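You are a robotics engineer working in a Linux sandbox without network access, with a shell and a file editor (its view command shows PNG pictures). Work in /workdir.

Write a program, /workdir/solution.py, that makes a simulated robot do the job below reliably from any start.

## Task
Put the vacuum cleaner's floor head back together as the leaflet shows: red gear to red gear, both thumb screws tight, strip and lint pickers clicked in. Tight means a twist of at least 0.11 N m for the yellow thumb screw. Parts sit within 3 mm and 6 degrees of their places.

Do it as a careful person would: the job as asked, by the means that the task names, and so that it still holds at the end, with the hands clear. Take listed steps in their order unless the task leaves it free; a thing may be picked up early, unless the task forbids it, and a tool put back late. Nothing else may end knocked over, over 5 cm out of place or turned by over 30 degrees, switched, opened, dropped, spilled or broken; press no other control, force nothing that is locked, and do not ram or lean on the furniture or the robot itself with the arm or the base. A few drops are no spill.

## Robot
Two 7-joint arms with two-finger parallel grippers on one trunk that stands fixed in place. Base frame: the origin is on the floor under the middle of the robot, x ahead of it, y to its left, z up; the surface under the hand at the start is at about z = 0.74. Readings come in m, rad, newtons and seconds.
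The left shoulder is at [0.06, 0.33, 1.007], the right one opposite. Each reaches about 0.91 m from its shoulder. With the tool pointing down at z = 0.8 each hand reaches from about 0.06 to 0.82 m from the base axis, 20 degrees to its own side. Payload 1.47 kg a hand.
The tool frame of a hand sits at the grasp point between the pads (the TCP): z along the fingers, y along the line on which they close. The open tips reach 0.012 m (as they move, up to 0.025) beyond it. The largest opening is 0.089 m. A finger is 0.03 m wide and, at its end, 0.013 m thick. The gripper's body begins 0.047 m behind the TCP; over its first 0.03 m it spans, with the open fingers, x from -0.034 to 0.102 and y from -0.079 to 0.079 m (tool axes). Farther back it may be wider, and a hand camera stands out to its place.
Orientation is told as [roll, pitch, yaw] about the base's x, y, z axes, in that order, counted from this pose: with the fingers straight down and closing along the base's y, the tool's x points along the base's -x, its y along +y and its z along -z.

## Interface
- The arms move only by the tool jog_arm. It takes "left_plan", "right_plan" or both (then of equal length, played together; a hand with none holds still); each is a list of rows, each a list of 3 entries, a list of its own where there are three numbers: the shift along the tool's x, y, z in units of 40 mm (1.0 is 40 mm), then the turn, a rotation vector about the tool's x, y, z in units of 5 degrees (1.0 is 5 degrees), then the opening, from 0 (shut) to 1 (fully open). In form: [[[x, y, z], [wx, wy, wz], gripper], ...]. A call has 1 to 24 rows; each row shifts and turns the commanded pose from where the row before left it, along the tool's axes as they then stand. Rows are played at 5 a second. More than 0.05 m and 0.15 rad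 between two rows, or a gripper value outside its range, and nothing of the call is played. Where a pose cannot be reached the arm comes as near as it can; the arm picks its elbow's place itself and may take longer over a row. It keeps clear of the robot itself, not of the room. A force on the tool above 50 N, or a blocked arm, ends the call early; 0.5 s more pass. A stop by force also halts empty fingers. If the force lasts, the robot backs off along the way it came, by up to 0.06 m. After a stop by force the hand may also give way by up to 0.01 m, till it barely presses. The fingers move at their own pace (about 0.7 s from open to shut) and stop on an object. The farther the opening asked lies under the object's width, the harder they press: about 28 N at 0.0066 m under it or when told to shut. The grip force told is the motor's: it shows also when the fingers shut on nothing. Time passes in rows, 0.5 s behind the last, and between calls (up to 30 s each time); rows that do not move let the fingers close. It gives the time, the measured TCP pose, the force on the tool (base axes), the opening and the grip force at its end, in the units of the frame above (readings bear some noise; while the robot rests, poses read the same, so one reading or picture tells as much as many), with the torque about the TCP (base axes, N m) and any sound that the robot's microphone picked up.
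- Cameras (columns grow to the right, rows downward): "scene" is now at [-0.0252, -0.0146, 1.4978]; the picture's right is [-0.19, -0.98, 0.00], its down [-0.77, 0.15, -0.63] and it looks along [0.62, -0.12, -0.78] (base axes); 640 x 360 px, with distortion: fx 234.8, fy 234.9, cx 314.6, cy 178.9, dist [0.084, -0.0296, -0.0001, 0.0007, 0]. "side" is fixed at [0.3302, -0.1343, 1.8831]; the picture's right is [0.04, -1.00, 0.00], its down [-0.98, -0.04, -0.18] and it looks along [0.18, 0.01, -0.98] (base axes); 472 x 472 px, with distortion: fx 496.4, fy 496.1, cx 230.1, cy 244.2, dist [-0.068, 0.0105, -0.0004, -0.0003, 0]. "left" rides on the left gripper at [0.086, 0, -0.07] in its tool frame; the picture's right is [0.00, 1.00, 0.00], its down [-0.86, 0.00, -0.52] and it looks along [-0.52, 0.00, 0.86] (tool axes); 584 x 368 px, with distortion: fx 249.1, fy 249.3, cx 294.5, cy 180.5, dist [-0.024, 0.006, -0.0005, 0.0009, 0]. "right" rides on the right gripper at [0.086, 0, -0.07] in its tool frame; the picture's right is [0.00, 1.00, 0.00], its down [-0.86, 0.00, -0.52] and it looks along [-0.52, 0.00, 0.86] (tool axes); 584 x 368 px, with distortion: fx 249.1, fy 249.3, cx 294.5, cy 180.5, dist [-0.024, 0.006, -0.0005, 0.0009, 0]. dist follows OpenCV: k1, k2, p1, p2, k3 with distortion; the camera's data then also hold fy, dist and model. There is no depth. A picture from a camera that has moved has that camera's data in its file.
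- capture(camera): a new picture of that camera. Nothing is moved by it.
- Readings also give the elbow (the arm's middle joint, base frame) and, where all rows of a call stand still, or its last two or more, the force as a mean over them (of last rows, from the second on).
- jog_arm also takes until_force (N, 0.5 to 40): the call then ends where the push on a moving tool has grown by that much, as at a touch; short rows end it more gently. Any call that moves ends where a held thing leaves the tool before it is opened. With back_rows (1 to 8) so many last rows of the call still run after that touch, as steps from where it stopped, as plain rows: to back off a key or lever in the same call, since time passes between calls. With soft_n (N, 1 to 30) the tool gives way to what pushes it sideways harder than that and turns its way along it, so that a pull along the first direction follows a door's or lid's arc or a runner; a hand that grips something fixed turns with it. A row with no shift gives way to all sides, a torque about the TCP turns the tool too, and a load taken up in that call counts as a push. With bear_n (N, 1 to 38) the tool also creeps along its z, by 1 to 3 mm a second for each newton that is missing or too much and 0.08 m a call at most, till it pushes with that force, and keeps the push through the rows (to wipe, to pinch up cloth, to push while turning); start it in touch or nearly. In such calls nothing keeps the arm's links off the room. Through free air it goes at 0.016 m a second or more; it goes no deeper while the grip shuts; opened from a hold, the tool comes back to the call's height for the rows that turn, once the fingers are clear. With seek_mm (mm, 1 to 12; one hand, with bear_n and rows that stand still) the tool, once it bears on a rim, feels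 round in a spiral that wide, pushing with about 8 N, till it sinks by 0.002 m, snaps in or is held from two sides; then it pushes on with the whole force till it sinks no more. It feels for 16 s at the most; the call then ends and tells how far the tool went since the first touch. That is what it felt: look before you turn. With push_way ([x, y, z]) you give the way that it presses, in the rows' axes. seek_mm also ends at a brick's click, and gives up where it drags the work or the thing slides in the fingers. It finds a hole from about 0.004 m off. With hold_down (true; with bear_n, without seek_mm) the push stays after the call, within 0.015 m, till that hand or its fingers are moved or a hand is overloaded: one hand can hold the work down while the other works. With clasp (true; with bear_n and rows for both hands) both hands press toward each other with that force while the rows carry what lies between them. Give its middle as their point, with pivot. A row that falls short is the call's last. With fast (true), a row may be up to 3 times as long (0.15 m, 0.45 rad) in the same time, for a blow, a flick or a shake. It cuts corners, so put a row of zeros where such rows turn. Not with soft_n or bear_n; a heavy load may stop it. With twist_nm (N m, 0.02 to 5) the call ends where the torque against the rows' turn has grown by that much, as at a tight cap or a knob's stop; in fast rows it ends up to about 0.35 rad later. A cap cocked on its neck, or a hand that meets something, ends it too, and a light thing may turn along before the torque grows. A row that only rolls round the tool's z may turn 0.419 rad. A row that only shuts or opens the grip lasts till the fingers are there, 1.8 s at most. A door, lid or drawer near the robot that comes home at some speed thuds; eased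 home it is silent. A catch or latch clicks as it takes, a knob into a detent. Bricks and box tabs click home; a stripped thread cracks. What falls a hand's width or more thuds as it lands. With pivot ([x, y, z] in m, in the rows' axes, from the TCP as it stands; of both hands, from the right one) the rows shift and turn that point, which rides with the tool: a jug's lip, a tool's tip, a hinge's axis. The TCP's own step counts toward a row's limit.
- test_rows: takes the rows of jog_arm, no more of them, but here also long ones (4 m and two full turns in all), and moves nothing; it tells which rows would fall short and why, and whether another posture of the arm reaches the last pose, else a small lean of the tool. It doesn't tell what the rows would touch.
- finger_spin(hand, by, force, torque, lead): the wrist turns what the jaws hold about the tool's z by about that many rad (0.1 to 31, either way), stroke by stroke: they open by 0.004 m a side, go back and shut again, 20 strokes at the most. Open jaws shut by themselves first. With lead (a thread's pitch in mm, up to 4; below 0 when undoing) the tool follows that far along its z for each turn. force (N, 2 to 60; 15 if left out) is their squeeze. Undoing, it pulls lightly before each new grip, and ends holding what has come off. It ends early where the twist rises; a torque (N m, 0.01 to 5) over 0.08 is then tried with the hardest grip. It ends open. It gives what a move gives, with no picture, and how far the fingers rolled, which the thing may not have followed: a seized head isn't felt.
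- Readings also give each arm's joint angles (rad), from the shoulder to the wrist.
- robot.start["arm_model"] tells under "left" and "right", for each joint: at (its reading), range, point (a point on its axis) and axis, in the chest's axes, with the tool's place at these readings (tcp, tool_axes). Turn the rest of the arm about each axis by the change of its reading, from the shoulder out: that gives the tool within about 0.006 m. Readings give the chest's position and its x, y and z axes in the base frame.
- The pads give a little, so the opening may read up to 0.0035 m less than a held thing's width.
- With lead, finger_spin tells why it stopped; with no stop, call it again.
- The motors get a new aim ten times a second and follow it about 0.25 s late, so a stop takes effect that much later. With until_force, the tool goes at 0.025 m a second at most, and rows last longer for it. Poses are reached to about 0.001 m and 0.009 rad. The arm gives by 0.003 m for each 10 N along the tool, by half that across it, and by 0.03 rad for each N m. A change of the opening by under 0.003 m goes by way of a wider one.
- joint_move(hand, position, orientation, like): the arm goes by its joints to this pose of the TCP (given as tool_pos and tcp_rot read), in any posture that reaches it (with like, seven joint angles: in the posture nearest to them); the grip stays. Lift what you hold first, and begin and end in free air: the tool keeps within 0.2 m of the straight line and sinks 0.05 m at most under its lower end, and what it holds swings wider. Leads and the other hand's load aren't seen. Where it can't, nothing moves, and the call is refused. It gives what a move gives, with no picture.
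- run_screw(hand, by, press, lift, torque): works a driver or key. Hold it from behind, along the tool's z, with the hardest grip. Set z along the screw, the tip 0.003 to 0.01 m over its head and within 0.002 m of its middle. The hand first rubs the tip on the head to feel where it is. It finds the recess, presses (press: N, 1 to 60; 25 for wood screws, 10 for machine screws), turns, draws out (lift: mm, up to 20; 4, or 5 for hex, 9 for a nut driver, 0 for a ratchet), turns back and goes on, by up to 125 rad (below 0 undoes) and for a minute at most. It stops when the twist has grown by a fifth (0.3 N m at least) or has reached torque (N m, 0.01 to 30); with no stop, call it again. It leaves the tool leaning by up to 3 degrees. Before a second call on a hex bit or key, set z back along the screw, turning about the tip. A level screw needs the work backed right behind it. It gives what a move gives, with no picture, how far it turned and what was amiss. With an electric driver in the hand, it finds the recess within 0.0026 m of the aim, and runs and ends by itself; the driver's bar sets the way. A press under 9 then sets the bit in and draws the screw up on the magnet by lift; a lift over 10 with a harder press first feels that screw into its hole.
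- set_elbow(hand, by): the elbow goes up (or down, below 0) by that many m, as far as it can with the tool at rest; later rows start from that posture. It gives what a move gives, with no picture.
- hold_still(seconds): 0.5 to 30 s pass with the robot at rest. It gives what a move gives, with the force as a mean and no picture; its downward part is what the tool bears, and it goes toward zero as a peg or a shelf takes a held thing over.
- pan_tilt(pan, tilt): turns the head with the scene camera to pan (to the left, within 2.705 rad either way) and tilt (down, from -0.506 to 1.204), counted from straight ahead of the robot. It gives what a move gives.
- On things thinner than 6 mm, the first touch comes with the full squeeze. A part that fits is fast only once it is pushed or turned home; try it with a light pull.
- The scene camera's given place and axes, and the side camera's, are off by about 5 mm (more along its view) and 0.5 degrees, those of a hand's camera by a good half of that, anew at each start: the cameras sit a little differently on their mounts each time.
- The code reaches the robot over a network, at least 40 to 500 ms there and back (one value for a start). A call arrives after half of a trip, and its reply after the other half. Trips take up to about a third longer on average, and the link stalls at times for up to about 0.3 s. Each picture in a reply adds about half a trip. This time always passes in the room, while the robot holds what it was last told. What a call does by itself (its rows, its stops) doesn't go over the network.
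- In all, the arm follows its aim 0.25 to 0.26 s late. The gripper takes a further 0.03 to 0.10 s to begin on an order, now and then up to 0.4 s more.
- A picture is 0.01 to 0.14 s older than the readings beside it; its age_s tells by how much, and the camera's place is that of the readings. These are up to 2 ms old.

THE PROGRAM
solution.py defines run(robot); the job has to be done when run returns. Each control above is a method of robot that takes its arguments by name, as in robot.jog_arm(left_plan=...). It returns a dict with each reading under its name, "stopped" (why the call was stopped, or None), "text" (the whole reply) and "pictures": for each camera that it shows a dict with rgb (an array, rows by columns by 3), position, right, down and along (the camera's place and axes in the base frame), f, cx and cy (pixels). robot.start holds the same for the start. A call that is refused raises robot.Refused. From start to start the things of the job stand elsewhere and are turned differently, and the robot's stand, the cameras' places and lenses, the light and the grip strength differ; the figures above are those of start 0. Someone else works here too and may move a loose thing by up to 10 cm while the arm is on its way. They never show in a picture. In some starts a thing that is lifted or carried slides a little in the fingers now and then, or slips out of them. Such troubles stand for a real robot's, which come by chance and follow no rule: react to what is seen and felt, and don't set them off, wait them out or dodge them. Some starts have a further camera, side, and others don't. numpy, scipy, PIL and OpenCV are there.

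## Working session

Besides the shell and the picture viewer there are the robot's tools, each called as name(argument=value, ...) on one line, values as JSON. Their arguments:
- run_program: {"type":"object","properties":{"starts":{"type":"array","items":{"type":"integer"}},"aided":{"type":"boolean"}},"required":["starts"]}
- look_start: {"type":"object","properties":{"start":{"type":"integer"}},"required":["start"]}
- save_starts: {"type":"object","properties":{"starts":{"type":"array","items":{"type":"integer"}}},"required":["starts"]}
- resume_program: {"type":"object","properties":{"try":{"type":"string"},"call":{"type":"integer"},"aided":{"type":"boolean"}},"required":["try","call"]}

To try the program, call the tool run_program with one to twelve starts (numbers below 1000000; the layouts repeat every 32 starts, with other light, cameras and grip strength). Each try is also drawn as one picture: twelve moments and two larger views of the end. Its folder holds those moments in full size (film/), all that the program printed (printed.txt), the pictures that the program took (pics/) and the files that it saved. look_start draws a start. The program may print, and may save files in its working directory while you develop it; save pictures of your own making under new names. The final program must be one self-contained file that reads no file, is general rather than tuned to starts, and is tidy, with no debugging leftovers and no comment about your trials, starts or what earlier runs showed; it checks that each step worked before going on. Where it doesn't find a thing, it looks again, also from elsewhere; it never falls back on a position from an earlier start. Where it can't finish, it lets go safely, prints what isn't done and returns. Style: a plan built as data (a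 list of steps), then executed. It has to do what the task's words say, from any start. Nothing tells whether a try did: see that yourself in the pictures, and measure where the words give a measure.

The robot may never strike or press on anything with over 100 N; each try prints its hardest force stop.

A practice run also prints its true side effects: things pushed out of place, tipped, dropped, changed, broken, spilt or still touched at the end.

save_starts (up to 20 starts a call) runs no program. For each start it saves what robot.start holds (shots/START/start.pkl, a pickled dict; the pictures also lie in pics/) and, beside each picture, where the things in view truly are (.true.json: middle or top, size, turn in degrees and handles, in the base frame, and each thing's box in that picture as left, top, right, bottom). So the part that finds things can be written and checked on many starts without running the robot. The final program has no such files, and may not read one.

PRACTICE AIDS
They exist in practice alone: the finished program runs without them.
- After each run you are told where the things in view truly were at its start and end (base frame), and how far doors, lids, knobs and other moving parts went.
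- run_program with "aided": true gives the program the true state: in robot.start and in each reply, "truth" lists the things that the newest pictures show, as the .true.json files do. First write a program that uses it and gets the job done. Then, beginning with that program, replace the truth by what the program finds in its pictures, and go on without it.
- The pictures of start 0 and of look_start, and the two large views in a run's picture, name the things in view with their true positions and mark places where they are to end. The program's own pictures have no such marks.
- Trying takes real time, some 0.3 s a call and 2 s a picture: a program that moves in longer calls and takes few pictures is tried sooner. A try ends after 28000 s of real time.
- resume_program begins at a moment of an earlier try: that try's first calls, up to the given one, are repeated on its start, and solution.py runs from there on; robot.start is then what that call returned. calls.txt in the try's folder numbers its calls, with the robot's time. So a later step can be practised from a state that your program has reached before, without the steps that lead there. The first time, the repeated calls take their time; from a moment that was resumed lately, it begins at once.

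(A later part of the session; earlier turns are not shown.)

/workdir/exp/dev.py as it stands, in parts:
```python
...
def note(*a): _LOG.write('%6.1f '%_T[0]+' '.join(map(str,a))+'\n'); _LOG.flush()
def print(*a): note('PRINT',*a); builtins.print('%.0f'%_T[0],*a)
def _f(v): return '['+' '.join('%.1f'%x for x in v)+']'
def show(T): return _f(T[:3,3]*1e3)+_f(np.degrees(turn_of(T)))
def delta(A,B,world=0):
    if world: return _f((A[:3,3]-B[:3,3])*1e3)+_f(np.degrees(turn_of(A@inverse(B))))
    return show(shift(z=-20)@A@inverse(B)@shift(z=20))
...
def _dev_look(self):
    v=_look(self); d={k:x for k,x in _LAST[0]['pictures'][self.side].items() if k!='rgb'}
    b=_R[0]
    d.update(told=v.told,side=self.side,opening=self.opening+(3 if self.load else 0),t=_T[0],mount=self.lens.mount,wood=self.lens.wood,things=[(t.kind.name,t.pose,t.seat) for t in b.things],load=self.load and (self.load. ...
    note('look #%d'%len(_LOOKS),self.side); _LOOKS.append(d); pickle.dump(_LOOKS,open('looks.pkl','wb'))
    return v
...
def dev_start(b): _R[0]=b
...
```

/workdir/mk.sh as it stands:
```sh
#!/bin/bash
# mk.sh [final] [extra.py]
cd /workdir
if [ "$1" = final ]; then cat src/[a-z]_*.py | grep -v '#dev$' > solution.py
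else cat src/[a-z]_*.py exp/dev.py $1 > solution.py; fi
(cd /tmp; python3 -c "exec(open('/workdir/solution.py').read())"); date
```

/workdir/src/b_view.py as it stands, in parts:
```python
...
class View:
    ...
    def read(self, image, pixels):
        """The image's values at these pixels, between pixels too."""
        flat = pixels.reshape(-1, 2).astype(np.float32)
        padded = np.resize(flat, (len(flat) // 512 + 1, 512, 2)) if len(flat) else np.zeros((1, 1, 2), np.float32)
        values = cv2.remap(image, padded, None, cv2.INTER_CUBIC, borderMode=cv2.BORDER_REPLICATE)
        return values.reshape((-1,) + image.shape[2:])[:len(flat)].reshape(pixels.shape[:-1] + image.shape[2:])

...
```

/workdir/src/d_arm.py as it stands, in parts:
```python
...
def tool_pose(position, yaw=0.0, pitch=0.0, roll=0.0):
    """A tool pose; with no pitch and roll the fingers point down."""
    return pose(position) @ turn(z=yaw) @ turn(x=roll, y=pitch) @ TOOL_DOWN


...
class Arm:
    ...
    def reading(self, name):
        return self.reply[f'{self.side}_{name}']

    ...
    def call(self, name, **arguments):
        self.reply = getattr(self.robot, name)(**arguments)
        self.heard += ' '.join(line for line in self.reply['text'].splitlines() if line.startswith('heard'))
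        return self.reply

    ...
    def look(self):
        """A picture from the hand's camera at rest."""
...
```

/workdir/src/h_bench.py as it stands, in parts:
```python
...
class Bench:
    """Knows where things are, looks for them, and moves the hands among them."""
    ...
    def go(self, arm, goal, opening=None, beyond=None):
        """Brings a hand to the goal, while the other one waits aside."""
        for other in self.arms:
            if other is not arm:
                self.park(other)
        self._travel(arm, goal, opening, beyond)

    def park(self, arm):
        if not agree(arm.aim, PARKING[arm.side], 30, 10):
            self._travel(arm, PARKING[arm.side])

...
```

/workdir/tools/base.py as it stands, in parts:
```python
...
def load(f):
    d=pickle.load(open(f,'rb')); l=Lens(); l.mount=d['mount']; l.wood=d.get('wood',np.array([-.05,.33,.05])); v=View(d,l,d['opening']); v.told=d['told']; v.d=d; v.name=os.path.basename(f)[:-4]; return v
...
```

View /workdir/start0/pics/000_side.png

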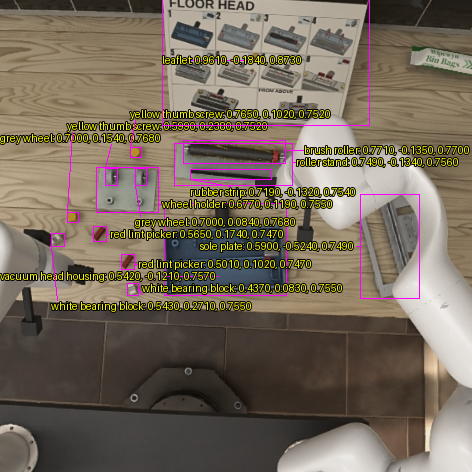

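```bash
cd /workdir && ls runs/014_start2 runs/015_start3 | head -30; grep -v test_rows runs/014_start2/log.txt | cut -c1-200 | head -120
```

```text
runs/014_start2:
calls.txt
film
film.png
log.txt
looks.pkl
pics
printed.txt
solution.py

runs/015_start3:
calls.txt
film
film.png
log.txt
pics
printed.txt
solution.py
   0.0 ===== find the parts
   8.0 look #0 right
  12.9 look #1 right
  17.1 look #2 right
  17.1 spot housing [521.3 -149.8 740.0][0.0 0.0 -87.2] 0.60
  17.1 spot leaflet [820.8 -218.0 740.0][47.2 -50.0 -83.2] 0.48
  27.4 look #3 right
  33.1 look #4 right
  39.6 look #5 right
  39.6 mount right [-2.0 5.6 -0.5][-0.3 0.2 -0.1] H [528.6 -150.6 740.3][0.0 0.0 -87.1] 0.74
  39.6 spot leaflet [836.7 -220.7 740.0][46.5 -51.1 -85.0] 0.54
  55.1 look #6 left
  59.8 look #7 left
  64.7 look #8 left
  69.3 look #9 left
  75.1 look #10 left
  81.8 look #11 left
  81.8 mount left [-0.1 -0.0 -3.3][0.0 0.4 -0.7] H [527.5 -150.8 739.8][0.0 0.0 -86.8] 0.72
  81.8 spot sole plate [585.3 -517.5 740.0][0.0 0.0 58.4] 0.62
  81.8 spot roller stand [749.4 -146.3 740.0][0.0 0.0 -88.6] 0.54
  81.8 spot wheel holder [734.7 128.2 740.0][-0.0 -0.0 -90.3] 0.58
  81.8 spot brush roller [772.2 -145.9 770.0][0.0 0.0 -88.3] 0.70
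  81.8 spot brush roller [772.2 -146.0 770.0][0.0 0.0 91.7] 0.36
  81.8 spot rubber strip [724.3 -146.8 745.0][0.0 0.0 -88.2] 0.48
  81.8 spot wheel [759.1 163.1 768.0][-0.0 -0.0 -90.3] 0.75
  81.8 spot wheel [758.2 92.9 768.0][0.0 0.0 -89.6] 0.64
  81.8 spot thumb screw [705.1 163.1 746.0][-0.0 -0.0 -90.3] 0.00
  81.8 spot thumb screw [703.6 97.1 746.0][-0.0 -0.0 -90.3] 0.00
  81.8 spot thumb screw [611.3 112.3 740.0][0.0 0.0 0.0] 0.75
  81.8 spot thumb screw [529.3 285.5 740.0][0.0 0.0 0.0] 0.56
  81.8 spot lint picker [623.5 172.3 740.0][0.0 0.0 124.9] 0.49
  81.8 spot lint picker [561.9 151.5 740.0][0.0 0.0 121.9] 0.49
  81.8 spot bearing block [494.4 19.6 740.0][0.0 0.0 71.0] 0.62
  81.8 spot bearing block [650.0 557.2 740.0][0.0 0.0 89.7] 0.29
 113.2 look #12 right
 113.2 spot bearing block [391.2 -275.1 740.0][0.0 0.0 89.8] 0.39
 120.0 look #13 right
 120.0 spot bearing block [396.2 -341.4 740.0][0.0 0.0 0.2] 0.28
 131.7 look #14 left
 131.7 spot bearing block [464.0 -24.6 744.7][0.0 0.0 95.3] 0.19
 146.2 look #15 right
 146.2 spot bearing block [848.3 -146.3 740.0][0.0 0.0 15.4] 0.35
 153.5 look #16 right
 153.5 spot bearing block [369.0 -326.7 740.0][0.0 0.0 90.3] 0.22
 166.7 look #17 left
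 166.7 spot bearing block [845.2 -105.9 740.0][0.0 0.0 47.4] 0.16
 175.1 look #18 left
 175.1 spot bearing block [288.5 -91.8 740.0][0.0 0.0 1.1] 0.09
 186.4 look #19 right
 186.4 spot bearing block [390.9 -470.7 740.0][0.0 0.0 89.8] 0.22
 192.8 look #20 right
 192.8 spot bearing block [813.0 -359.1 744.7][0.0 0.0 84.1] 0.30
 200.9 look #21 right
 200.9 spot bearing block [374.8 -526.0 740.0][0.0 0.0 23.5] 0.37
 209.4 look #22 left
 209.4 spot bearing block [392.7 492.5 740.0][0.0 0.0 0.5] 0.06
 215.9 look #23 left
 215.9 spot bearing block [761.4 265.2 740.0][0.0 0.0 98.6] 0.60
 215.9 ===== bearing blocks into their sockets
 215.9 TAKE bearing block right cost 1.4 lean 0 [494.4 19.6 740.0][0.0 0.0 71.0]
 228.8 look #24 right
 228.8 confirm bearing block [-0.1 -1.6 0.0][0.0 0.0 -0.6] 0.65
 235.1    shut [0.1 0.3 -1.5][0.1 -0.1 -0.3] F [0.0 0.1 -0.3] w 24.6  
 236.2 look #25 right
 236.2 memorise [-2.8 -0.1 1.0][-0.1 -1.1 0.1]
 238.0 PRINT   the bearing block cannot be brought to its place as it is held
 238.0 carry lean 0 stop 0.0
 240.8 look #26 right
 240.8 follow [-0.5 0.1 0.5][-0.2 0.3 -0.0] score 0.66 px 0.21
 249.2    hover [-0.3 -1.0 12.8][0.0 -0.0 -0.2] F [-0.3 -0.9 0.4] w 24.0  
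 251.9    touch [0.4 -1.0 -0.2][-0.1 0.0 -0.2] F [-1.4 -0.3 0.6] w 24.0  STOP
 255.8 TAKE bearing block right cost 1.3 lean 0 [494.3 17.9 740.0][0.0 0.0 70.5]
 260.9 look #27 right
 260.9 confirm bearing block [0.4 -1.3 0.0][0.0 0.0 -0.5] 0.56
 266.6    shut [-0.1 -0.0 0.2][0.0 0.0 -0.1] F [0.2 0.3 -0.2] w 23.9  
 267.7 look #28 right
 267.7 memorise [-3.0 -0.0 1.3][-0.1 -0.4 0.0]
 269.5 carry lean 0 stop 7.0
 273.9 look #29 right
 273.9 follow [0.2 -0.1 -0.4][-0.1 0.6 -0.0] score 0.70 px 0.18
 273.9 housing [-0.4 -0.8 0.0][0.0 0.0 -0.4] 0.47
 278.3 look #30 right
 278.3 follow [0.8 -0.2 -1.1][-0.1 0.2 -0.1] score 0.69 px 0.32
 278.3 housing [0.2 -0.4 0.0][0.0 0.0 0.1] 0.36
 282.0     heard: thud
 282.0 PRINT   the right hand was held up on its way: stopped in row 11 (right hand): the held thing left the tool; the commanded pose is now the measured one
 282.0 DROPPED bearing block [462.2 -140.2 974.8][-39.4 -170.4 -1.8]
 285.9 look #31 right
 285.9 spot bearing block [480.1 -220.6 744.7][0.0 0.0 25.2] 0.34
 293.1 look #32 right
 293.1 spot bearing block [486.8 -218.7 744.7][0.0 0.0 111.2] 0.41
 301.1 look #33 right
 301.1 spot bearing block [368.1 -328.5 740.0][0.0 0.0 90.1] 0.22
 312.6 look #34 left
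 312.6 spot bearing block [531.8 -66.7 744.7][0.0 0.0 2.7] 0.00
 321.8 look #35 left
 321.8 spot bearing block [288.1 -92.9 740.0][0.0 0.0 1.0] 0.07
 332.2 look #36 right
 332.2 spot bearing block [395.6 -468.1 740.0][0.0 0.0 0.1] 0.20
 338.6 look #37 right
 338.6 spot bearing block [848.9 -144.2 740.0][0.0 0.0 64.1] 0.36
 346.2 look #38 right
 346.2 spot bearing block [344.0 -459.2 740.0][0.0 0.0 23.7] 0.15
 356.9 look #39 left
 356.9 spot bearing block [844.7 -106.5 740.0][0.0 0.0 51.8] 0.20
 369.0 look #40 right
 369.0 spot bearing block [818.7 -416.7 740.0][0.0 0.0 -4.3] 0.26
 380.9 look #41 left
 380.9 spot bearing block [388.0 493.6 740.0][0.0 0.0 90.6] 0.11
 386.6 look #42 left
 386.6 spot bearing block [197.6 410.3 740.0][0.0 0.0 28.8] 0.06
 395.8 look #43 right
 395.8 spot bearing block [395.1 -632.9 740.0][0.0 0.0 0.7] 0.26
 401.9 look #44 right
 401.9 spot bearing block [166.3 -641.0 740.0][0.0 0.0 23.2] 0.05
 411.9 look #45 left
 411.9 spot bearing block [751.3 264.9 740.0][0.0 0.0 95.3] 0.15
 426.8 look #46 right
 426.8 spot bearing block [597.9 -623.3 740.0][0.0 0.0 148.5] 0.58
 426.8 TAKE bearing block right cost 1.7 lean 0 [597.9 -623.3 740.0][0.0 0.0 148.5]
```

```bash
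cd /workdir && cat exp/p1.py; cut -c1-220 runs/015_start3/log.txt | head -80; grep -v test_rows runs/014_start3/log.txt | cut -c1-200 | head -100
```

```text
import time
def run(robot):
    b=Bench(robot); dev_start(b); w0=time.time()
    def J(a,tag): note(tag,a.side[0],show(a.pose)[:22],_f(np.degrees(a.reading('joint angles'))),'elbow',_f((np.array(a.reading('elbow'))-a.shoulder)*1e3),'wall %.0f'%(time.time()-w0))
    for a in b.arms:
        s=1 if a.side=='left' else -1
        J(a,'start'); b.park(a); J(a,'park')
    for a in b.arms:
        s=1 if a.side=='left' else -1
        def reset():
            P=PARKING[a.side]; rot=Rotation.from_matrix((P@TOOL_DOWN)[:3,:3]).as_euler('xyz')
            try:
                r=a.call('joint_move',hand=a.side,position=P[:3,3].tolist(),orientation=rot.tolist(),like=np.radians([-120,40,100,140,-30,60,-120]).tolist()); a.resync(); st(a,'jm'); J(a,'reset')
            except robot.Refused as e: note('refused',e)
        reset()
        for x,y,yaw,pitch in [(.55,.15,-90,0),(.70,0,-100,0),(.45,-.05,90,0),(.33,.05,170,0),(.5,.3,-150,0),(.72,.3,-20,0),(.4,.25,-90,0),(.3,.15,-90,0),(.55,-.25,-90,15),(.5,.55,-40,0),(.65,.1,-90,0)]:
            g=tool_pose((x,s*y,.87),-s*yaw,pitch)
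            try: b.go(a,g); J(a,'go %d'%yaw)
            except Trouble as e: note(e)
        b.park(a); J(a,'park'); reset()
   0.0 start r [468.4 -339.5 1035.9][ [66.8 -27.9 -55.9 118.7 -23.3 78.8 -161.0] elbow [-4.1 -119.5 272.1] wall 0
   2.5 park r [319.8 -500.5 1000.9][ [24.4 -49.0 -42.9 139.2 -31.3 82.0 -112.3] elbow [-162.9 -112.6 222.3] wall 2
   2.5 start l [385.2 71.8 1065.2][0. [46.6 -12.6 -7.2 114.0 -1.6 78.5 -140.1] elbow [-4.1 13.8 295.1] wall 2
   5.8 park l [279.0 520.9 1000.5][1 [6.9 -48.0 -35.9 142.3 -25.9 80.8 -124.6] elbow [-187.0 52.2 229.0] wall 5
  10.6    jm [320.1 -500.4 1000.0][103.2 147.3 0.0] F [-0.6 -0.1 -0.1] w 88.6  
  10.6 reset r [320.1 -500.4 1000.0][ [-149.0 53.6 133.8 138.6 -35.7 85.5 -107.5] elbow [-164.5 -139.8 202.0] wall 10
  13.6 go -90 r [550.3 -148.2 869.7][1 [-118.6 -22.5 135.1 112.2 19.5 53.4 -83.4] elbow [102.6 111.8 256.7] wall 13
  15.5 go -100 r [687.3 -6.6 872.2][-13 [-140.2 -63.4 144.8 40.6 31.4 82.3 -62.7] elbow [233.4 156.4 92.8] wall 15
  20.8 go 90 r [448.5 49.1 871.5][-12 [-77.7 -45.3 107.4 104.8 47.7 67.4 103.7] elbow [3.7 226.9 195.4] wall 19
  23.7 go 170 r [328.4 -51.0 871.9][-1 [-26.4 -23.1 71.0 140.9 28.8 50.7 33.9] elbow [-65.7 87.6 276.2] wall 22
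  26.0 go -150 r [499.9 -302.0 870.5][- [-41.4 3.3 45.2 131.3 -3.0 46.5 -24.4] elbow [65.6 -7.4 289.7] wall 24
  30.1 go -20 r [718.5 -299.4 870.8][- [-26.6 54.6 50.9 68.0 -40.4 75.2 -138.4] elbow [252.2 -80.9 142.6] wall 28
  32.5 go -90 r [399.8 -249.8 868.0][- [-47.1 -28.3 60.1 148.3 32.0 51.3 -101.2] elbow [-45.0 114.2 268.3] wall 31
  34.1 go -90 r [299.0 -148.5 868.7][1 [-22.1 -46.6 59.0 155.5 44.9 62.1 -88.1] elbow [-164.7 112.7 220.9] wall 33
  37.6 go -90 r [550.2 248.4 869.0][-1 [-118.8 -70.8 129.6 35.3 59.2 77.2 -57.1] elbow [175.3 234.0 64.1] wall 35
  42.7 go -40 r [502.3 -548.1 872.8][- [-166.5 -14.5 138.5 119.5 12.2 50.2 -175.0] elbow [117.2 -5.6 270.2] wall 40
  45.9 go -90 r [647.7 -100.6 870.3][1 [-133.1 -42.1 143.9 80.8 25.4 65.4 -82.3] elbow [176.1 142.0 189.2] wall 43
  49.6 park r [320.0 -500.1 1001.7][ [-151.7 51.4 135.1 138.5 -33.5 84.1 -109.5] elbow [-164.6 -128.3 212.0] wall 47
  50.5    jm [320.0 -500.4 999.8][-103.4 -147.1 -0.0] F [0.3 -0.5 0.3] w 88.6  
  50.5 reset r [320.0 -500.4 999.8][- [-148.0 54.0 133.3 138.3 -36.1 86.2 -106.9] elbow [-161.7 -146.4 202.9] wall 48
  55.0    jm [279.6 519.9 1000.0][103.1 -147.5 0.3] F [0.1 0.1 -0.1] w 88.5  
  55.0 reset l [279.6 519.9 1000.0][1 [-133.7 80.4 132.3 138.2 -50.2 108.6 -95.1] elbow [-167.1 231.2 80.6] wall 51
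  58.3 go -90 l [551.5 151.1 866.9][-1 [-42.3 45.9 76.1 109.2 -49.2 67.6 -37.2] elbow [196.0 108.9 192.7] wall 54
  60.9 go -100 l [689.3 6.7 871.6][137. [10.0 69.1 56.1 38.3 -50.8 87.3 -39.3] elbow [271.2 -92.9 78.0] wall 56
  66.9 go 90 l [448.9 -50.3 871.1][12 [2.4 27.7 47.8 107.0 -24.9 55.9 151.0] elbow [167.7 -48.9 241.7] wall 60
  69.6 go 170 l [329.3 49.8 870.4][179 [-17.6 -16.4 63.3 142.0 20.1 46.8 40.8] elbow [-42.8 -64.2 289.1] wall 62
  71.9 go -150 l [499.7 299.8 869.1][17 [-30.4 3.0 34.5 131.3 -2.1 46.5 -24.4] elbow [66.5 5.3 291.3] wall 64
  76.0 go -20 l [718.3 299.6 870.9][-3 [-23.4 51.1 43.6 69.3 -34.3 72.2 -140.8] elbow [246.0 64.8 152.4] wall 66
  78.4 go -90 l [400.5 251.0 870.3][-1 [-39.3 -24.1 52.5 148.9 25.4 48.8 -96.4] elbow [-41.5 -89.0 281.9] wall 68
  80.0 go -90 l [300.9 152.3 870.4][-1 [-17.7 -42.4 54.6 156.3 40.2 58.5 -85.2] elbow [-154.8 -95.8 232.8] wall 69
  83.4 go -90 l [547.4 -246.8 870.6][1 [-118.3 -68.1 134.5 39.0 54.3 75.0 -57.4] elbow [168.9 -235.4 77.6] wall 71
  89.3 go -40 l [502.1 547.8 870.2][61 [-166.7 -14.9 138.6 119.6 12.9 50.1 -175.5] elbow [118.1 10.1 273.8] wall 76
  93.3 go -90 l [651.1 100.8 871.1][12 [-133.9 -42.8 144.1 79.4 25.8 66.2 -82.7] elbow [181.7 -145.4 189.5] wall 78
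  97.3 park l [279.6 518.8 1000.1][1 [-157.1 58.4 136.0 141.2 -36.0 88.6 -112.7] elbow [-197.8 121.4 185.1] wall 81
  99.0    jm [280.2 520.0 1000.2][103.2 -147.2 0.2] F [-0.2 -0.3 -0.5] w 88.5  
  99.0 reset l [280.2 520.0 1000.2][1 [-153.4 61.2 134.6 140.6 -38.5 91.0 -110.1] elbow [-199.1 142.7 171.7] wall 82
   0.0 ===== find the parts
   7.6 look #0 right
  13.4 look #1 right
  17.1 look #2 right
  17.1 spot housing [486.7 -199.4 740.0][0.0 0.0 -89.2] 0.53
  17.1 spot leaflet [809.7 -137.4 740.0][46.1 -51.7 -86.0] 0.53
  26.3 look #3 right
  31.4 look #4 right
  37.4 look #5 right
  37.4 mount right [-0.4 0.8 2.3][-0.1 -0.1 0.2] H [488.1 -200.2 739.9][0.0 0.0 -89.3] 0.74
  37.4 spot leaflet [811.9 -138.1 740.0][46.0 -51.8 -86.2] 0.55
  52.4 look #6 left
  56.5 look #7 left
  61.4 look #8 left
  65.7 look #9 left
  70.9 look #10 left
  77.6 look #11 left
  77.6 mount left [0.5 -0.6 -2.3][0.1 0.3 0.1] H [488.2 -200.2 739.9][0.0 0.0 -89.2] 0.76
  77.6 spot sole plate [598.7 -531.9 740.0][0.0 0.0 -62.6] 0.71
  77.6 spot roller stand [691.9 -196.3 740.0][-0.0 -0.0 -91.7] 0.50
  77.6 spot wheel holder [604.8 69.5 740.0][0.0 0.0 -89.9] 0.52
  77.6 spot brush roller [712.5 -197.6 770.0][-0.0 -0.0 -92.1] 0.75
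  77.6 spot brush roller [712.6 -197.4 770.0][0.0 0.0 87.8] 0.34
  77.6 spot rubber strip [660.6 -195.6 745.0][-0.0 -0.0 -92.0] 0.64
  77.6 spot wheel [628.2 104.6 768.0][0.0 0.0 -89.7] 0.63
  77.6 spot wheel [628.4 34.7 768.0][-0.0 -0.0 -90.1] 0.52
  77.6 spot thumb screw [571.3 108.1 746.0][0.0 0.0 -89.9] 0.00
  77.6 spot thumb screw [568.1 37.8 746.0][0.0 0.0 -89.9] 0.00
  77.6 spot thumb screw [778.3 108.7 740.0][0.0 0.0 0.0] 0.75
  77.6 spot thumb screw [483.4 -11.7 740.0][0.0 0.0 0.0] 0.66
  77.6 spot lint picker [454.1 137.3 740.0][0.0 0.0 92.1] 0.71
  77.6 spot lint picker [409.3 -24.7 740.0][0.0 0.0 48.4] 0.65
  77.6 spot bearing block [544.4 237.8 740.0][0.0 0.0 152.7] 0.68
  77.6 spot bearing block [706.9 -6.5 740.0][0.0 0.0 85.3] 0.54
  77.6 ===== bearing blocks into their sockets
  77.6 TAKE bearing block left cost 0.7 lean 0 [544.4 237.8 740.0][0.0 0.0 152.7]
 107.8 look #12 left
 107.8 confirm bearing block [0.7 0.1 0.0][0.0 0.0 -2.2] 0.39
 107.8 PRINT   the bearing block is not where it was
 114.5 look #13 left
 114.5 spot bearing block [544.9 237.7 740.0][0.0 0.0 153.4] 0.67
 114.5 TAKE bearing block left cost 0.9 lean 0 [544.9 237.7 740.0][0.0 0.0 153.4]
 127.5 look #14 left
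 127.5 confirm bearing block [0.0 0.2 0.0][0.0 0.0 -1.0] 0.43
 136.5    shut [-0.5 -0.2 -0.0][0.4 -0.2 0.0] F [-0.1 0.3 0.4] w 24.1  
 137.5 look #15 left
 137.5 memorise [-2.4 -0.1 2.2][-0.0 0.3 0.1]
 139.1 carry lean 0 stop 0.0
 143.3 look #16 left
 143.3 follow [-0.1 -0.1 0.3][0.0 -0.3 -0.1] score 0.68 px 0.18
 143.3 housing [0.7 0.4 0.0][0.0 0.0 0.0] 0.56
 147.2 look #17 left
 147.2 follow [-0.5 -0.1 0.6][0.1 0.1 -0.0] score 0.67 px 0.26
 147.2 housing [-0.4 -0.3 0.0][0.0 0.0 -0.1] 0.55
 149.9    hover [-0.0 -0.2 16.3][0.1 0.1 -0.0] F [-0.3 0.6 -0.2] w 24.1  
 152.5    touch [-0.9 -0.2 -0.1][0.1 0.0 -0.0] F [1.0 0.5 0.4] w 24.1  STOP
 157.1 look #18 left
 157.1 housing [-0.3 0.1 0.0][0.0 0.0 0.2] 0.57
 157.1 SEATED bearing block [-0.0 -0.2 -0.6][0.2 0.1 0.1] 0.53
 157.1 TAKE bearing block right cost 5.9 lean 10 [706.9 -6.5 740.0][0.0 0.0 85.3]
 172.4 look #19 right
 172.4 confirm bearing block [0.4 0.0 0.0][0.0 0.0 -0.6] 0.65
 182.9    shut [-0.8 0.1 0.2][0.1 -0.9 -0.2] F [0.1 -0.4 0.0] w 24.2  
 183.8 look #20 right
 183.8 memorise [-1.4 0.0 1.2][0.1 -0.4 -0.1]
 185.6 carry lean 10 stop 7.0
 185.6 PRINT   the bearing block cannot be brought to its place as it is held
 185.6 carry lean 10 stop 0.0
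 185.6 PRINT   the bearing block cannot be brought to its place as it is held
 185.6 PRINT   no bearing block is to be found
 185.6 carry lean 10 stop 0.0
 185.6 PRINT   the bearing block cannot be brought to its place as it is held
 185.6 PRINT   no bearing block is to be found
 185.6 carry lean 10 stop 0.0
 185.6 PRINT   the bearing block cannot be brought to its place as it is held
 185.6 PRINT   no bearing block is to be found
 185.6 carry lean 10 stop 0.0
 185.6 PRINT   the bearing block cannot be brought to its place as it is held
 185.6 PRINT   no bearing block is to be found
 185.6 carry lean 10 stop 0.0
 185.6 PRINT   the bearing block cannot be brought to its place as it is held
 185.6 PRINT Not done: bearing blocks into their sockets; roller into the blocks, red gear to red gear; wheels into their forks; sole plate onto the housing; thumb screws into their holes; thumb screw
 185.6 PRINT   the right hand finds no way
 185.6 END [('housing', '[488.2 -200.1 739.9][0.0 0.0 -89.1]')]
```

```bash
cd /workdir && sed -n 1,12p runs/014_start2/calls.txt | cut -c1-250; ls runs/014_start2/pics | head -8; cat runs/014_start2/pics/$(ls runs/014_start2/pics | grep json | sed -n 10p); python3 - <<'E'
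import pickle
d=pickle.load(open('/workdir/shots/0/start.pkl','rb'))
import numpy as np
print(d.keys())
for h in('right','left'):
    m=d['arm_model'][h]
    print({k:(np.round(np.degrees(v),0).tolist() if k in('range','at') else np.round(v,3).tolist()) for k,v in m.items()})
E
```

```text
1 0.2 s test_rows
2 3.1 s jog_arm
3 3.3 s test_rows
4 6.0 s jog_arm
5 6.9 s jog_arm
6 8.0 s jog_arm
7 8.1 s capture
8 8.5 s test_rows
9 10.9 s jog_arm
10 11.8 s jog_arm
11 12.9 s jog_arm
12 13.1 s capture
000_left.json
000_left.png
000_right.json
000_right.png
000_scene.json
000_scene.png
000_side.json
000_side.png
{"position": [0.567, -0.2238, 0.9469], "right": [-0.8561, -0.5169, -0.0013], "down": [-0.4688, 0.7755, 0.4227], "along": [-0.2174, 0.3625, -0.9063], "f": 249.1, "cx": 294.5, "cy": 180.5, "fy": 249.3, "dist": [-0.024, 0.006, -0.0005, 0.0009, 0], "model": "radial", "age_s": 0.044}dict_keys(['stopped', 'text', 't', 'left_tool_pos', 'left_tcp_rot', 'left_force', 'left_wrist_torque', 'left_grip_width', 'left_finger_force', 'left_joint angles', 'left_elbow', 'right_tool_pos', 'right_tcp_rot', 'right_force', 'right_wrist_torque', 'right_grip_width', 'right_finger_force', 'right_joint angles', 'right_elbow', 'chest position', 'chest axes', 'head pan, tilt', 'pictures', 'arm_model'])Traceback (most recent call last):
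  File "<stdin>", line 7, in <module>
    return _wrapfunc(a, 'round', decimals=decimals, out=out)
    return _wrapit(obj, method, *args, **kwds)
    result = getattr(arr, method)(*args, **kwds)
numpy._core._exceptions._UFuncOutputCastingError: Cannot cast ufunc 'multiply' output from dtype('float64') to dtype('bool') with casting rule 'same_kind'
```

```bash
cd /workdir && python3 - <<'E'
import pickle
d=pickle.load(open('/workdir/shots/0/start.pkl','rb'))
import numpy as np
for h in('right','left'):
    print(h,d['arm_model'][h])
E
cat exp/e8.py | head -70; cat runs/012_start4/printed.txt | cut -c1-200 | head -80
```

```text
right {'at': [-0.91176, 0.72937, 1.45578, 1.61181, -0.72867, 1.46311, -2.54137], 'range': [[-3.05433, 3.05433], [-2.02458, 2.05949], [-3.05433, 3.05433], [-0.05236, 3.15905], [-3.05433, 3.05433], [-1.65806, 3.10669], [-3.05433, 3.05433]], 'point': [[0.06, -0.33, 0.0], [0.06, -0.33, 0.0], [0.1795, -0.4844, 0.2185], [0.2235, -0.456, 0.2145], [0.5388, -0.3027, 0.2353], [0.5388, -0.3027, 0.2353], [0.6015, -0.2597, 0.1383]], 'axis': [[0.0, 0.0, 1.0], [0.7906, 0.6123, 0.0], [0.408, -0.5269, 0.7456], [-0.3628, 0.6559, 0.662], [0.8203, 0.5618, -0.107], [-0.565, 0.8251, -0.0002], [0.0005, 0.0002, -1.0]], 'slides': [False, False, False, False, False, False, False], 'tcp': [0.6016, -0.2597, -0.0115], 'tool_axes': [[-1.0, -0.0002, -0.0005], [-0.0002, 1.0, 0.0002], [0.0005, 0.0002, -1.0]]}
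left {'at': [0.68661, -0.2597, -0.24906, 2.13925, -0.06667, 1.25489, -2.67559], 'range': [[-3.05433, 3.05433], [-2.02458, 2.05949], [-3.05433, 3.05433], [-0.05236, 3.15905], [-3.05433, 3.05433], [-1.65806, 3.10669], [-3.05433, 3.05433]], 'point': [[0.06, 0.33, 0.0], [0.06, 0.33, 0.0], [0.0018, 0.3777, 0.2832], [0.048, 0.3565, 0.2962], [0.3626, 0.204, 0.2634], [0.3626, 0.204, 0.2634], [0.4305, 0.1698, 0.1664]], 'axis': [[0.0, 0.0, -1.0], [0.6339, 0.7734, 0.0], [0.1987, -0.1628, -0.9664], [0.4301, 0.9006, -0.0633], [-0.8491, 0.4273, 0.3105], [0.4495, 0.8933, 0.0], [-0.0001, 0.0, 1.0]], 'slides': [False, False, False, False, False, False, False], 'tcp': [0.4305, 0.1698, 0.0166], 'tool_axes': [[-1.0, 0.0002, -0.0001], [0.0002, 1.0, 0.0], [0.0001, 0.0, -1.0]]}
def extra(r): return [l for l in r['text'].split('\n') if not l.startswith(('left_','right_','chest','head pan'))]
def run(robot):
    L,R=Arm(robot,'left'),Arm(robot,'right')
    L.travel(tool_pose((0.3,0.45,0.95),20),0.9)
    H=calib(R,tp(TR(robot,'vacuum head housing')[0])@shift(y=-28.5))
    a=R
    t=TR(robot,'sole plate')[0]
    rel,yaw=pick(a,PLATE,tp(t),17.7,6.7,11.5,(0,),'S',(8,8,0,0,0,3),pre=12,at=(-45,CHANNEL))
    seat=shift(z=27)
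    g,H,rel=over(a,PLATE,rel,H,seat,22,'S'); err(a,g,' hover')
    a.move(raised(g,-2),2,until_force=8); err(a,g,' pushed')
    v=leave(a,22,'S'); f=fit([v],PLATE,H@seat,(3,3,3,2,2,2)); print('  placed',show(inverse(H@seat)@f.pose),f.score)
    P=H@seat
    near=lambda n: sorted(TR(robot,n),key=lambda t:np.hypot(t['centre'][0]-.06,t['centre'][1]+.33))
    for k,t in enumerate(near('yellow thumb screw')[:1]):
        rel,yaw=pick(a,SCREW,tp(dict(t,yaw=-90)),24.5,8,22,(0,),f'Y{k}',(8,8,0,0,0,0),pre=14,hs=(3,.5,2,0,0,0))
        seat=shift((1,-1)[k]*BOSS[0],BOSS[1],DECK-15)
        g,P,rel=over(a,SCREW,rel,P,seat,19,f'Y{k}',PLATE,hs=(3,.5,2,0,0,0)); err(a,g,' hover')
        a.move(raised(g,-2),2,until_force=5); err(a,g,' pushed')
        v=a.look('Y_in'); f=fit([v],SCREW,P@seat,(2,2,10,0,0,0)); print('  placed',show(inverse(P@seat)@f.pose),f.score)
        a.grip(30); 
        v=a.look('Y_free'); f=fit([v],SCREW,P@seat,(2,2,10,0,0,0)); print('  placed',show(inverse(P@seat)@f.pose),f.score)
        a.settle(raised(g,(inverse(P@seat)@f.pose)[2,3]/MM+0.5),.3)
        for i in range(5):
            r=a.call('finger_spin',hand='right',by=12.6,force=15,torque=0.14,lead=1.0); a.resync(); print(extra(r)); err(a,g,' spun')
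            a.asked=32
            v=a.look(f'Y_spun{i}'); f=fit([v],SCREW,P@seat,(2,2,10,0,0,0)); print('  placed',show(inverse(P@seat)@f.pose),f.score)
            if r['fingers rolled']<12: break
    a.move(raised(a.pose,45),10)
    t=TR(robot,'rubber strip')[0]
    rel,yaw=pick(a,STRIP,tp(t,5),17.8,8,4,(0,),'T',(8,8,1,0,0,3),pre=12,at=(-25,0))
    seat=shift(0,CHANNEL,DECK)
    g,P,rel=over(a,STRIP,rel,P,seat,12,'T',PLATE); err(a,g,' hover')
    a.move(raised(g,-2),2,until_force=4); err(a,g,' pushed'); a.look('T_in')
    for F in (6,12,18):
        a.play([a.aim]*5,bear_n=F); err(a,g,f' bear {F}')
    a.move(raised(a.pose,3),2); err(a,g,' eased')
    v=leave(a,10,'T'); f=fit([v],STRIP,P@seat,(3,2,5,0,2,1),[(PLATE,P)]); print('  placed',show(inverse(P@seat)@f.pose),f.score)
    for k,t in enumerate(near('red lint picker')[:1]):
        rel,yaw=pick(a,PICKER,tp(t),13.7,7,12,sorted((0,180),key=lambda y:abs(wrap(t['yaw']+y+90))),f'P{k}',turned=True)
        s=(1,-1)[k]
        seat=shift(s*POCKET[0],POCKET[1],DECK)@turn(z=(0 if s<0 else 180))
        g,P,rel=over(a,PICKER,rel,P,seat,8,f'P{k}',PLATE); err(a,g,' hover')
        a.move(raised(g,-2),2,until_force=4); err(a,g,' pushed'); a.look(f'P{k}_in')
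        for F in (6,12,18):
            a.play([a.aim]*5,bear_n=F); err(a,g,f' bear {F}')
        a.move(raised(a.pose,3),2); err(a,g,' eased')
        v=leave(a,18,f'P{k}'); f=fit([v],PICKER,P@seat,(2,2,4,2,2,2),[(PLATE,P)]); print('  placed',show(inverse(P@seat)@f.pose),f.score)
mount [ 0.16 -0.24  1.42] [-0.06  0.34 -0.46] H [ 471.37 -244.16  740.49] [ -0.    -0.   -93.04] 0.7354821888859858
S found [ 550.66 -581.83  740.  ] [  0.     0.   -29.16] 0.68
 down t 39.2 [ 512.2 -557.6  776.1] yaw -29.0 [ 0.1 -0. ] F [ 0.2 -0.4 -0.3] T [0.0, 0.0, 0.03] w 23.5 0.0 
 shut t 40.4 [ 512.2 -557.6  776.1] yaw -29.5 [ 0.1 -0. ] F [-0.2  0.1 -0.1] T [-0.01, -0.09, -0.01] w 12.0 27.9 
 up t 41.6 [ 512.  -557.8  806.1] yaw -29.5 [0.1 0.1] F [-0.3  0.5 -0.6] T [0.02, 0.04, 0.0] w 12.0 28.0 
  inhand change [-0.31 -0.06 -0.72] [ 0.07 -0.18  0.12] score 0.69
  inhand change [-0.06  0.06 -0.05] [ 0.09 -0.08 -0.05] score 0.71
  H [ 471.32 -243.55  740.49] [ -0.    -0.   -93.02] 0.81
 hover err [ 0.4 -0.  22. ] 0.40 t 53.3 [ 476.5 -198.1  824.8] yaw -93.4 [-0.1  0.2] F [-0.8 -1.1 -1.5] T [0.04, 0.02, -0.01] w 11.5 27.9 
 pushed err [ 1.2 -0.3  0.2] 0.30 t 56.5 [ 477.3 -198.4  803. ] yaw -93.3 [ 0.4 -0. ] F [-2.3 -0.4  3.8] T [-0.32, 0.06, 0.03] w 11.5 27.7 
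  placed [0.14 0.8  0.29] [-0.17 -0.03 -0.06] 0.7450119434189124
Y0 found [703.43 -60.32 740.  ] [  0.   0. -90.] 0.75
 down t 75.9 [703.2 -60.2 781. ] yaw -89.9 [-0.1 -0.2] F [ 0.7  0.7 -0.8] T [-0.03, -0.01, -0.01] w 36.2 0.0 
 shut t 77.2 [703.4 -60.4 781.2] yaw -89.9 [-0.1 -0.2] F [-0.1 -0.2  0.1] T [-0.01, 0.0, -0.03] w 22.1 27.7 
 up t 78.4 [703.9 -61.1 811.5] yaw -89.9 [-0.1 -0.2] F [ 0.1 -0.8 -0.2] T [0.0, 0.0, 0.0] w 22.1 27.5 
  inhand change [-1.22 -0.19  1.06] [ 0. -0. -0.] score 0.76
  inhand change [ 0.15 -0.01 -0.09] [-0. -0.  0.] score 0.77
  H [ 471.34 -244.22  767.49] [ -0.    -0.   -93.07] 0.72
 hover err [ 0.2 -0.5 19. ] 0.21 t 89.6 [ 507.2 -356.8  823.7] yaw -93.1 [-0.2 -0.1] F [-0.3  0.8 -0.7] T [0.03, -0.01, 0.03] w 22.1 28.2 
 pushed err [ 0.1 -0.5  5.6] 0.21 t 91.8 [ 507.1 -356.8  810.3] yaw -93.1 [-0.2 -0.1] F [-0.4 -0.2 -2.5] T [-0.02, -0.03, -0.01] w 22.1 27.7 ["stopped in row 8 (right hand): the force on the tool chan
  placed [0.44 0.37 7.14] [0. 0. 0.] 0.7060524031429426
  placed [-0.1   0.34  6.06] [0. 0. 0.] 0.8019473467662686
['t: 138.9', 'fingers rolled: 12.601', 'strokes: 5']
 spun err [-0.  -0.4  5.2] 177.99 t 138.9 [ 507.  -356.7  809.9] yaw 85.0 [0.5 0.6] F [-0.3  0.   0. ] T [0.03, -0.02, 0.0] w 32.3 0.0 ['fingers rolled: 12.601', 'strokes: 5']
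  placed [-1.51 -0.2   3.52] [0. 0. 0.] 0.7509755042596249
['t: 189.1', 'fingers rolled: 12.601', 'strokes: 5']
 spun err [-0.2 -1.4  3.2] 175.70 t 189.1 [ 506.8 -357.7  807.9] yaw 82.7 [0.4 0.5] F [-0.1 -0.1  0.1] T [-0.02, -0.03, 0.01] w 32.3 0.1 ['fingers rolled: 12.601', 'strokes: 5']
  placed [-0.24  0.01  1.56] [0. 0. 0.] 0.7843808650259076
['t: 238.9', 'fingers rolled: 12.601', 'strokes: 5']
 spun err [-2.6 -1.9  1.3] 173.35 t 238.9 [ 504.4 -358.2  806. ] yaw 80.4 [0.4 0.3] F [ 0.  0. -0.] T [-0.01, -0.01, -0.01] w 32.3 0.0 ['fingers rolled: 12.601', 'strokes: 5']
  placed [ 0.05 -2.15 -0.37] [0. 0. 0.] 0.7980672594961553
['t: 253.2', 'fingers rolled: 1.1', 'strokes: 3', 'stopped: the twist at the wrist rose to the torque asked for']
 spun err [-3.  -1.5  1.2] 102.13 t 253.2 [ 504.  -357.8  805.9] yaw 9.2 [-0.2  0.4] F [-0.  -0.3  0. ] T [0.0, -0.01, -0.03] w 32.3 0.0 ['fingers rolled: 1.1', 'strokes: 3', 'stopped: the twist at th
  placed [ 0.6  -1.79 -0.91] [0. 0. 0.] 0.7559127034402531
T found [ 665.97 -278.82  745.23] [  0.     0.   -88.35] 0.83
 down t 268.9 [ 665.5 -254.   779.6] yaw -88.5 [0.1 0.2] F [0.  0.5 0.3] T [0.03, -0.02, 0.01] w 15.7 0.1 
 shut t 270.0 [ 665.5 -253.8  779.6] yaw -88.5 [-0.2 -0.3] F [-0.2 -0.2  0.3] T [-0.02, -0.02, 0.0] w 4.0 26.1 
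 up t 271.4 [ 666.1 -253.8  810.1] yaw -88.6 [-0.1 -0.3] F [-0.9 -0.6 -0.1] T [0.01, 0.0, 0.01] w 4.0 25.5 
  inhand change [-0.44  0.15  1.72] [ 0.13  0.7  -0.13] score 0.76
  inhand change [ 1.22 -0.14  0.07] [0.09 3.61 0.06] score 0.74
  H [ 470.25 -244.19  767.49] [ -0.    -0.   -93.68] 0.68
 hover err [-0.3  0.7 11. ] 0.29 t 282.0 [ 474.2 -217.9  824.7] yaw -93.7 [-0.  -4.4] F [ 0.2 -0.2  0. ] T [0.01, 0.03, 0.01] w 4.0 25.6 
 pushed err [0.3 0.  3. ] 0.37 t 283.8 [ 474.8 -218.6  816.7] yaw -93.7 [-0.  -4.3] F [-0.8  1.1  0.3] T [0.06, 0.01, 0.01] w 4.0 25.8 ["stopped in row 6 (right hand): the force on the tool changed by
 bear 6 err [0.4 0.6 2. ] 0.71 t 286.7 [ 474.9 -218.   815.7] yaw -94.0 [ 0.  -3.9] F [-0.5 -0.6  4.7] T [0.4, 0.03, 0.06] w 4.0 25.4 
 bear 12 err [ 0.5  0.7 -2.7] 0.63 t 288.3 [ 475.  -217.9  811. ] yaw -94.1 [-0.1 -4. ] F [-1.6 -1.1  8.6] T [0.33, -0.02, -0.01] w 4.0 25.7 ['heard: snap']
 bear 18 err [ 0.5  0.8 -2.7] 0.45 t 290.0 [ 475.  -217.8  811. ] yaw -94.1 [ 0.1 -4.2] F [-5.6 -0.7 17.4] T [0.2, 0.11, 0.0] w 4.0 25.6 
 eased err [ 0.3  0.8 -2.7] 0.36 t 291.2 [ 474.8 -217.8  811. ] yaw -94.0 [ 0.2 -4.3] F [-3.3  0.7 13.5] T [0.07, 0.09, -0.04] w 4.0 25.8 
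  placed [-0.82 -0.26  8.63] [ 1.02  0.07 -0.02] 0.7339861907401852
P0 found [439.55   6.88 740.  ] [ -0.    -0.   -92.93] 0.81
 down t 307.8 [440.2   7.6 771.6] yaw -93.0 [-0.2  0.2] F [ 0.2  0.5 -0.7] T [0.0, 0.0, 0.0] w 27.7 0.0 
 shut t 309.0 [440.2   7.7 771.6] yaw -93.0 [-0.2  0.2] F [-0.  0.  0.] T [-0.03, 0.01, -0.01] w 12.1 27.5 
 up t 310.3 [439.1   7.1 801.5] yaw -93.0 [-0.2  0.2] F [ 0.3 -0.2 -0.6] T [0.0, 0.01, -0.03] w 12.1 27.8 
  inhand change [-1.98  0.39  1.98] [ 0.04 -0.24 -0.04] score 0.88
  inhand change [ 0.42 -0.13  1.14] [-0.08  2.03  0.24] score 0.62
  H [ 470.08 -244.54  767.49] [ -0.    -0.   -93.65] 0.62
 hover err [ 0.2 -0.2  7.6] 0.18 t 320.8 [ 509.7 -271.7  819.8] yaw 86.6 [-0.2 -1.4] F [0.9 0.8 0.3] T [-0.02, 0.0, -0.01] w 10.7 28.2 
 pushed err [0.3 0.9 0.5] 0.28 t 322.6 [ 509.8 -270.6  812.7] yaw 86.7 [-0.2 -1.4] F [ 0.   1.6 -0.3] T [0.05, -0.01, 0.0] w 10.7 27.9 ["stopped in row 5 (right hand): the force on the tool changed by
 bear 6 err [ 0.1  0.3 -1.7] 0.57 t 325.4 [ 509.6 -271.2  810.5] yaw 86.7 [-0.2 -1. ] F [-0.8  1.8  3.6] T [-0.21, 0.08, -0.03] w 10.7 27.6 ['heard: snap']
 bear 12 err [ 0.1  0.3 -1.7] 0.52 t 327.1 [ 509.6 -271.2  810.5] yaw 86.7 [-0.2 -1.1] F [-4.7  1.  11.2] T [-0.15, 0.16, -0.01] w 10.7 28.0 
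 bear 18 err [ 0.7  0.4 -1.4] 0.52 t 328.7 [ 510.2 -271.1  810.8] yaw 86.7 [-0.2 -1.1] F [-7.1  0.3 17.2] T [-0.14, 0.2, -0.01] w 10.7 27.8 
 eased err [ 0.8  0.5 -1.4] 0.77 t 329.7 [ 510.3 -271.   810.8] yaw 86.6 [-0.4 -0.8] F [-5.5  2.2 11.7] T [-0.41, 0.18, -0.08] w 10.7 28.0 
  placed [-0.2  -0.63 -2.56] [0.42 2.01 0.98] 0.7481056779357114
```

```bash
cd /workdir && python3 - <<'E'
import re
p='exp/dev.py'; s=open(p).read()
s=s.replace("d.update(told=v.told,","d.update(tcp=self.pose,joints=self.reading('joint angles'),told=v.told,")
s=s.replace("note('look #%d'%len(_LOOKS),self.side);","note('look #%d'%len(_LOOKS),self.side,'off',_f(self.camera_offsets[-1]*1e3),'j',' '.join('%.0f'%x for x in np.degrees(self.reading('joint angles'))));")
open(p,'w').write(s)
E
cat > exp/p2.py <<'E'
import time
def run(robot):
    b=Bench(robot); dev_start(b); w0=time.time()
    def J(a,tag): note(tag,a.side[0],show(a.pose)[:22],_f(np.degrees(a.reading('joint angles'))),'elbow',_f((np.array(a.reading('elbow'))-a.shoulder)*1e3),'aim',delta(a.pose,a.aim,1),'wall %.0f'%(time.time()-w0))
    def elbow(a):
        try: r=a.call('set_elbow',hand=a.side,by=0.3); J(a,'   elbow'); note('     ',[l for l in r['text'].split('\n') if not l.startswith(('t:','left','right','chest','head pan'))])
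        except robot.Refused as e: note('refused',e)
    for a in b.arms:
        J(a,'start'); elbow(a); b.park(a); J(a,'park'); elbow(a)
    for a in b.arms[:1]:
        s=1 if a.side=='left' else -1
        for x,y,yaw,pitch in [(.55,.15,-90,0),(.70,0,-100,0),(.45,-.05,90,0),(.33,.05,170,0),(.5,.3,-150,0),(.72,.3,-20,0),(.4,.25,-90,0),(.3,.15,-90,0),(.55,-.25,-90,15),(.5,.55,-40,0),(.65,.1,-90,0),(.45,.6,-40,0),(.45,-.05,-40,0),(.75,-.1,-40,20)]:
            g=tool_pose((x,s*y,.89),-s*yaw,pitch)
            try:
                b.go(a,g); J(a,'go %d'%yaw); a.look(); elbow(a); a.look()
            except Trouble as e: note(e)
        b.park(a); J(a,'park'); elbow(a)
E
./mk.sh exp/p2.py
```

```text
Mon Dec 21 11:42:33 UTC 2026
```

run_program(starts=[2])

```text
start 2: the program ran to its end; ended at 120 s after 109 calls; force stops 0; side effects: none; picture: runs/016_start2/film.png
truly, at the start (base frame, m): vacuum head housing middle [0.556, -0.15, 0.757], turned -87.0 degrees; brush roller middle [0.77, -0.147, 0.77], turned -89.0 degrees; sole plate middle [0.584, -0.519, 0.749], turned 58.0 degrees; white bearing block middle [0.493, 0.019, 0.755], turned -109.0 degrees; grey wheel middle [0.759, 0.162, 0.768], turned -91.0 degrees; white bearing block middle [0.762, 0.265, 0.755], turned -81.0 degrees; grey wheel middle [0.758, 0.092, 0.768], turned -91.0 degrees; rubber strip middle [0.719, -0.148, 0.754], turned -89.0 degrees; yellow thumb screw middle [0.529, 0.284, 0.752], turned -63.0 degrees; red lint picker middle [0.623, 0.171, 0.747], turned 124.0 degrees; yellow thumb screw middle [0.611, 0.112, 0.752], turned 99.0 degrees; red lint picker middle [0.564, 0.15, 0.747], turned 122.0 degrees; roller stand middle [0.749, -0.147, 0.756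], turned -89.0 degrees; wheel holder middle [0.735, 0.127, 0.755], turned -91.0 degrees
truly, at the end (base frame, m): vacuum head housing middle [0.556, -0.15, 0.757], turned -87.0 degrees; brush roller middle [0.77, -0.147, 0.77], turned -89.0 degrees; sole plate middle [0.584, -0.519, 0.749], turned 58.0 degrees; white bearing block middle [0.493, 0.019, 0.755], turned -109.0 degrees; grey wheel middle [0.759, 0.162, 0.768], turned -91.0 degrees; white bearing block middle [0.762, 0.265, 0.755], turned -81.0 degrees; grey wheel middle [0.758, 0.092, 0.768], turned -91.0 degrees; rubber strip middle [0.719, -0.148, 0.754], turned -89.0 degrees; yellow thumb screw middle [0.529, 0.284, 0.752], turned -63.0 degrees; red lint picker middle [0.623, 0.171, 0.747], turned 124.0 degrees; yellow thumb screw middle [0.611, 0.112, 0.752], turned 99.0 degrees; red lint picker middle [0.564, 0.15, 0.747], turned 122.0 degrees
```

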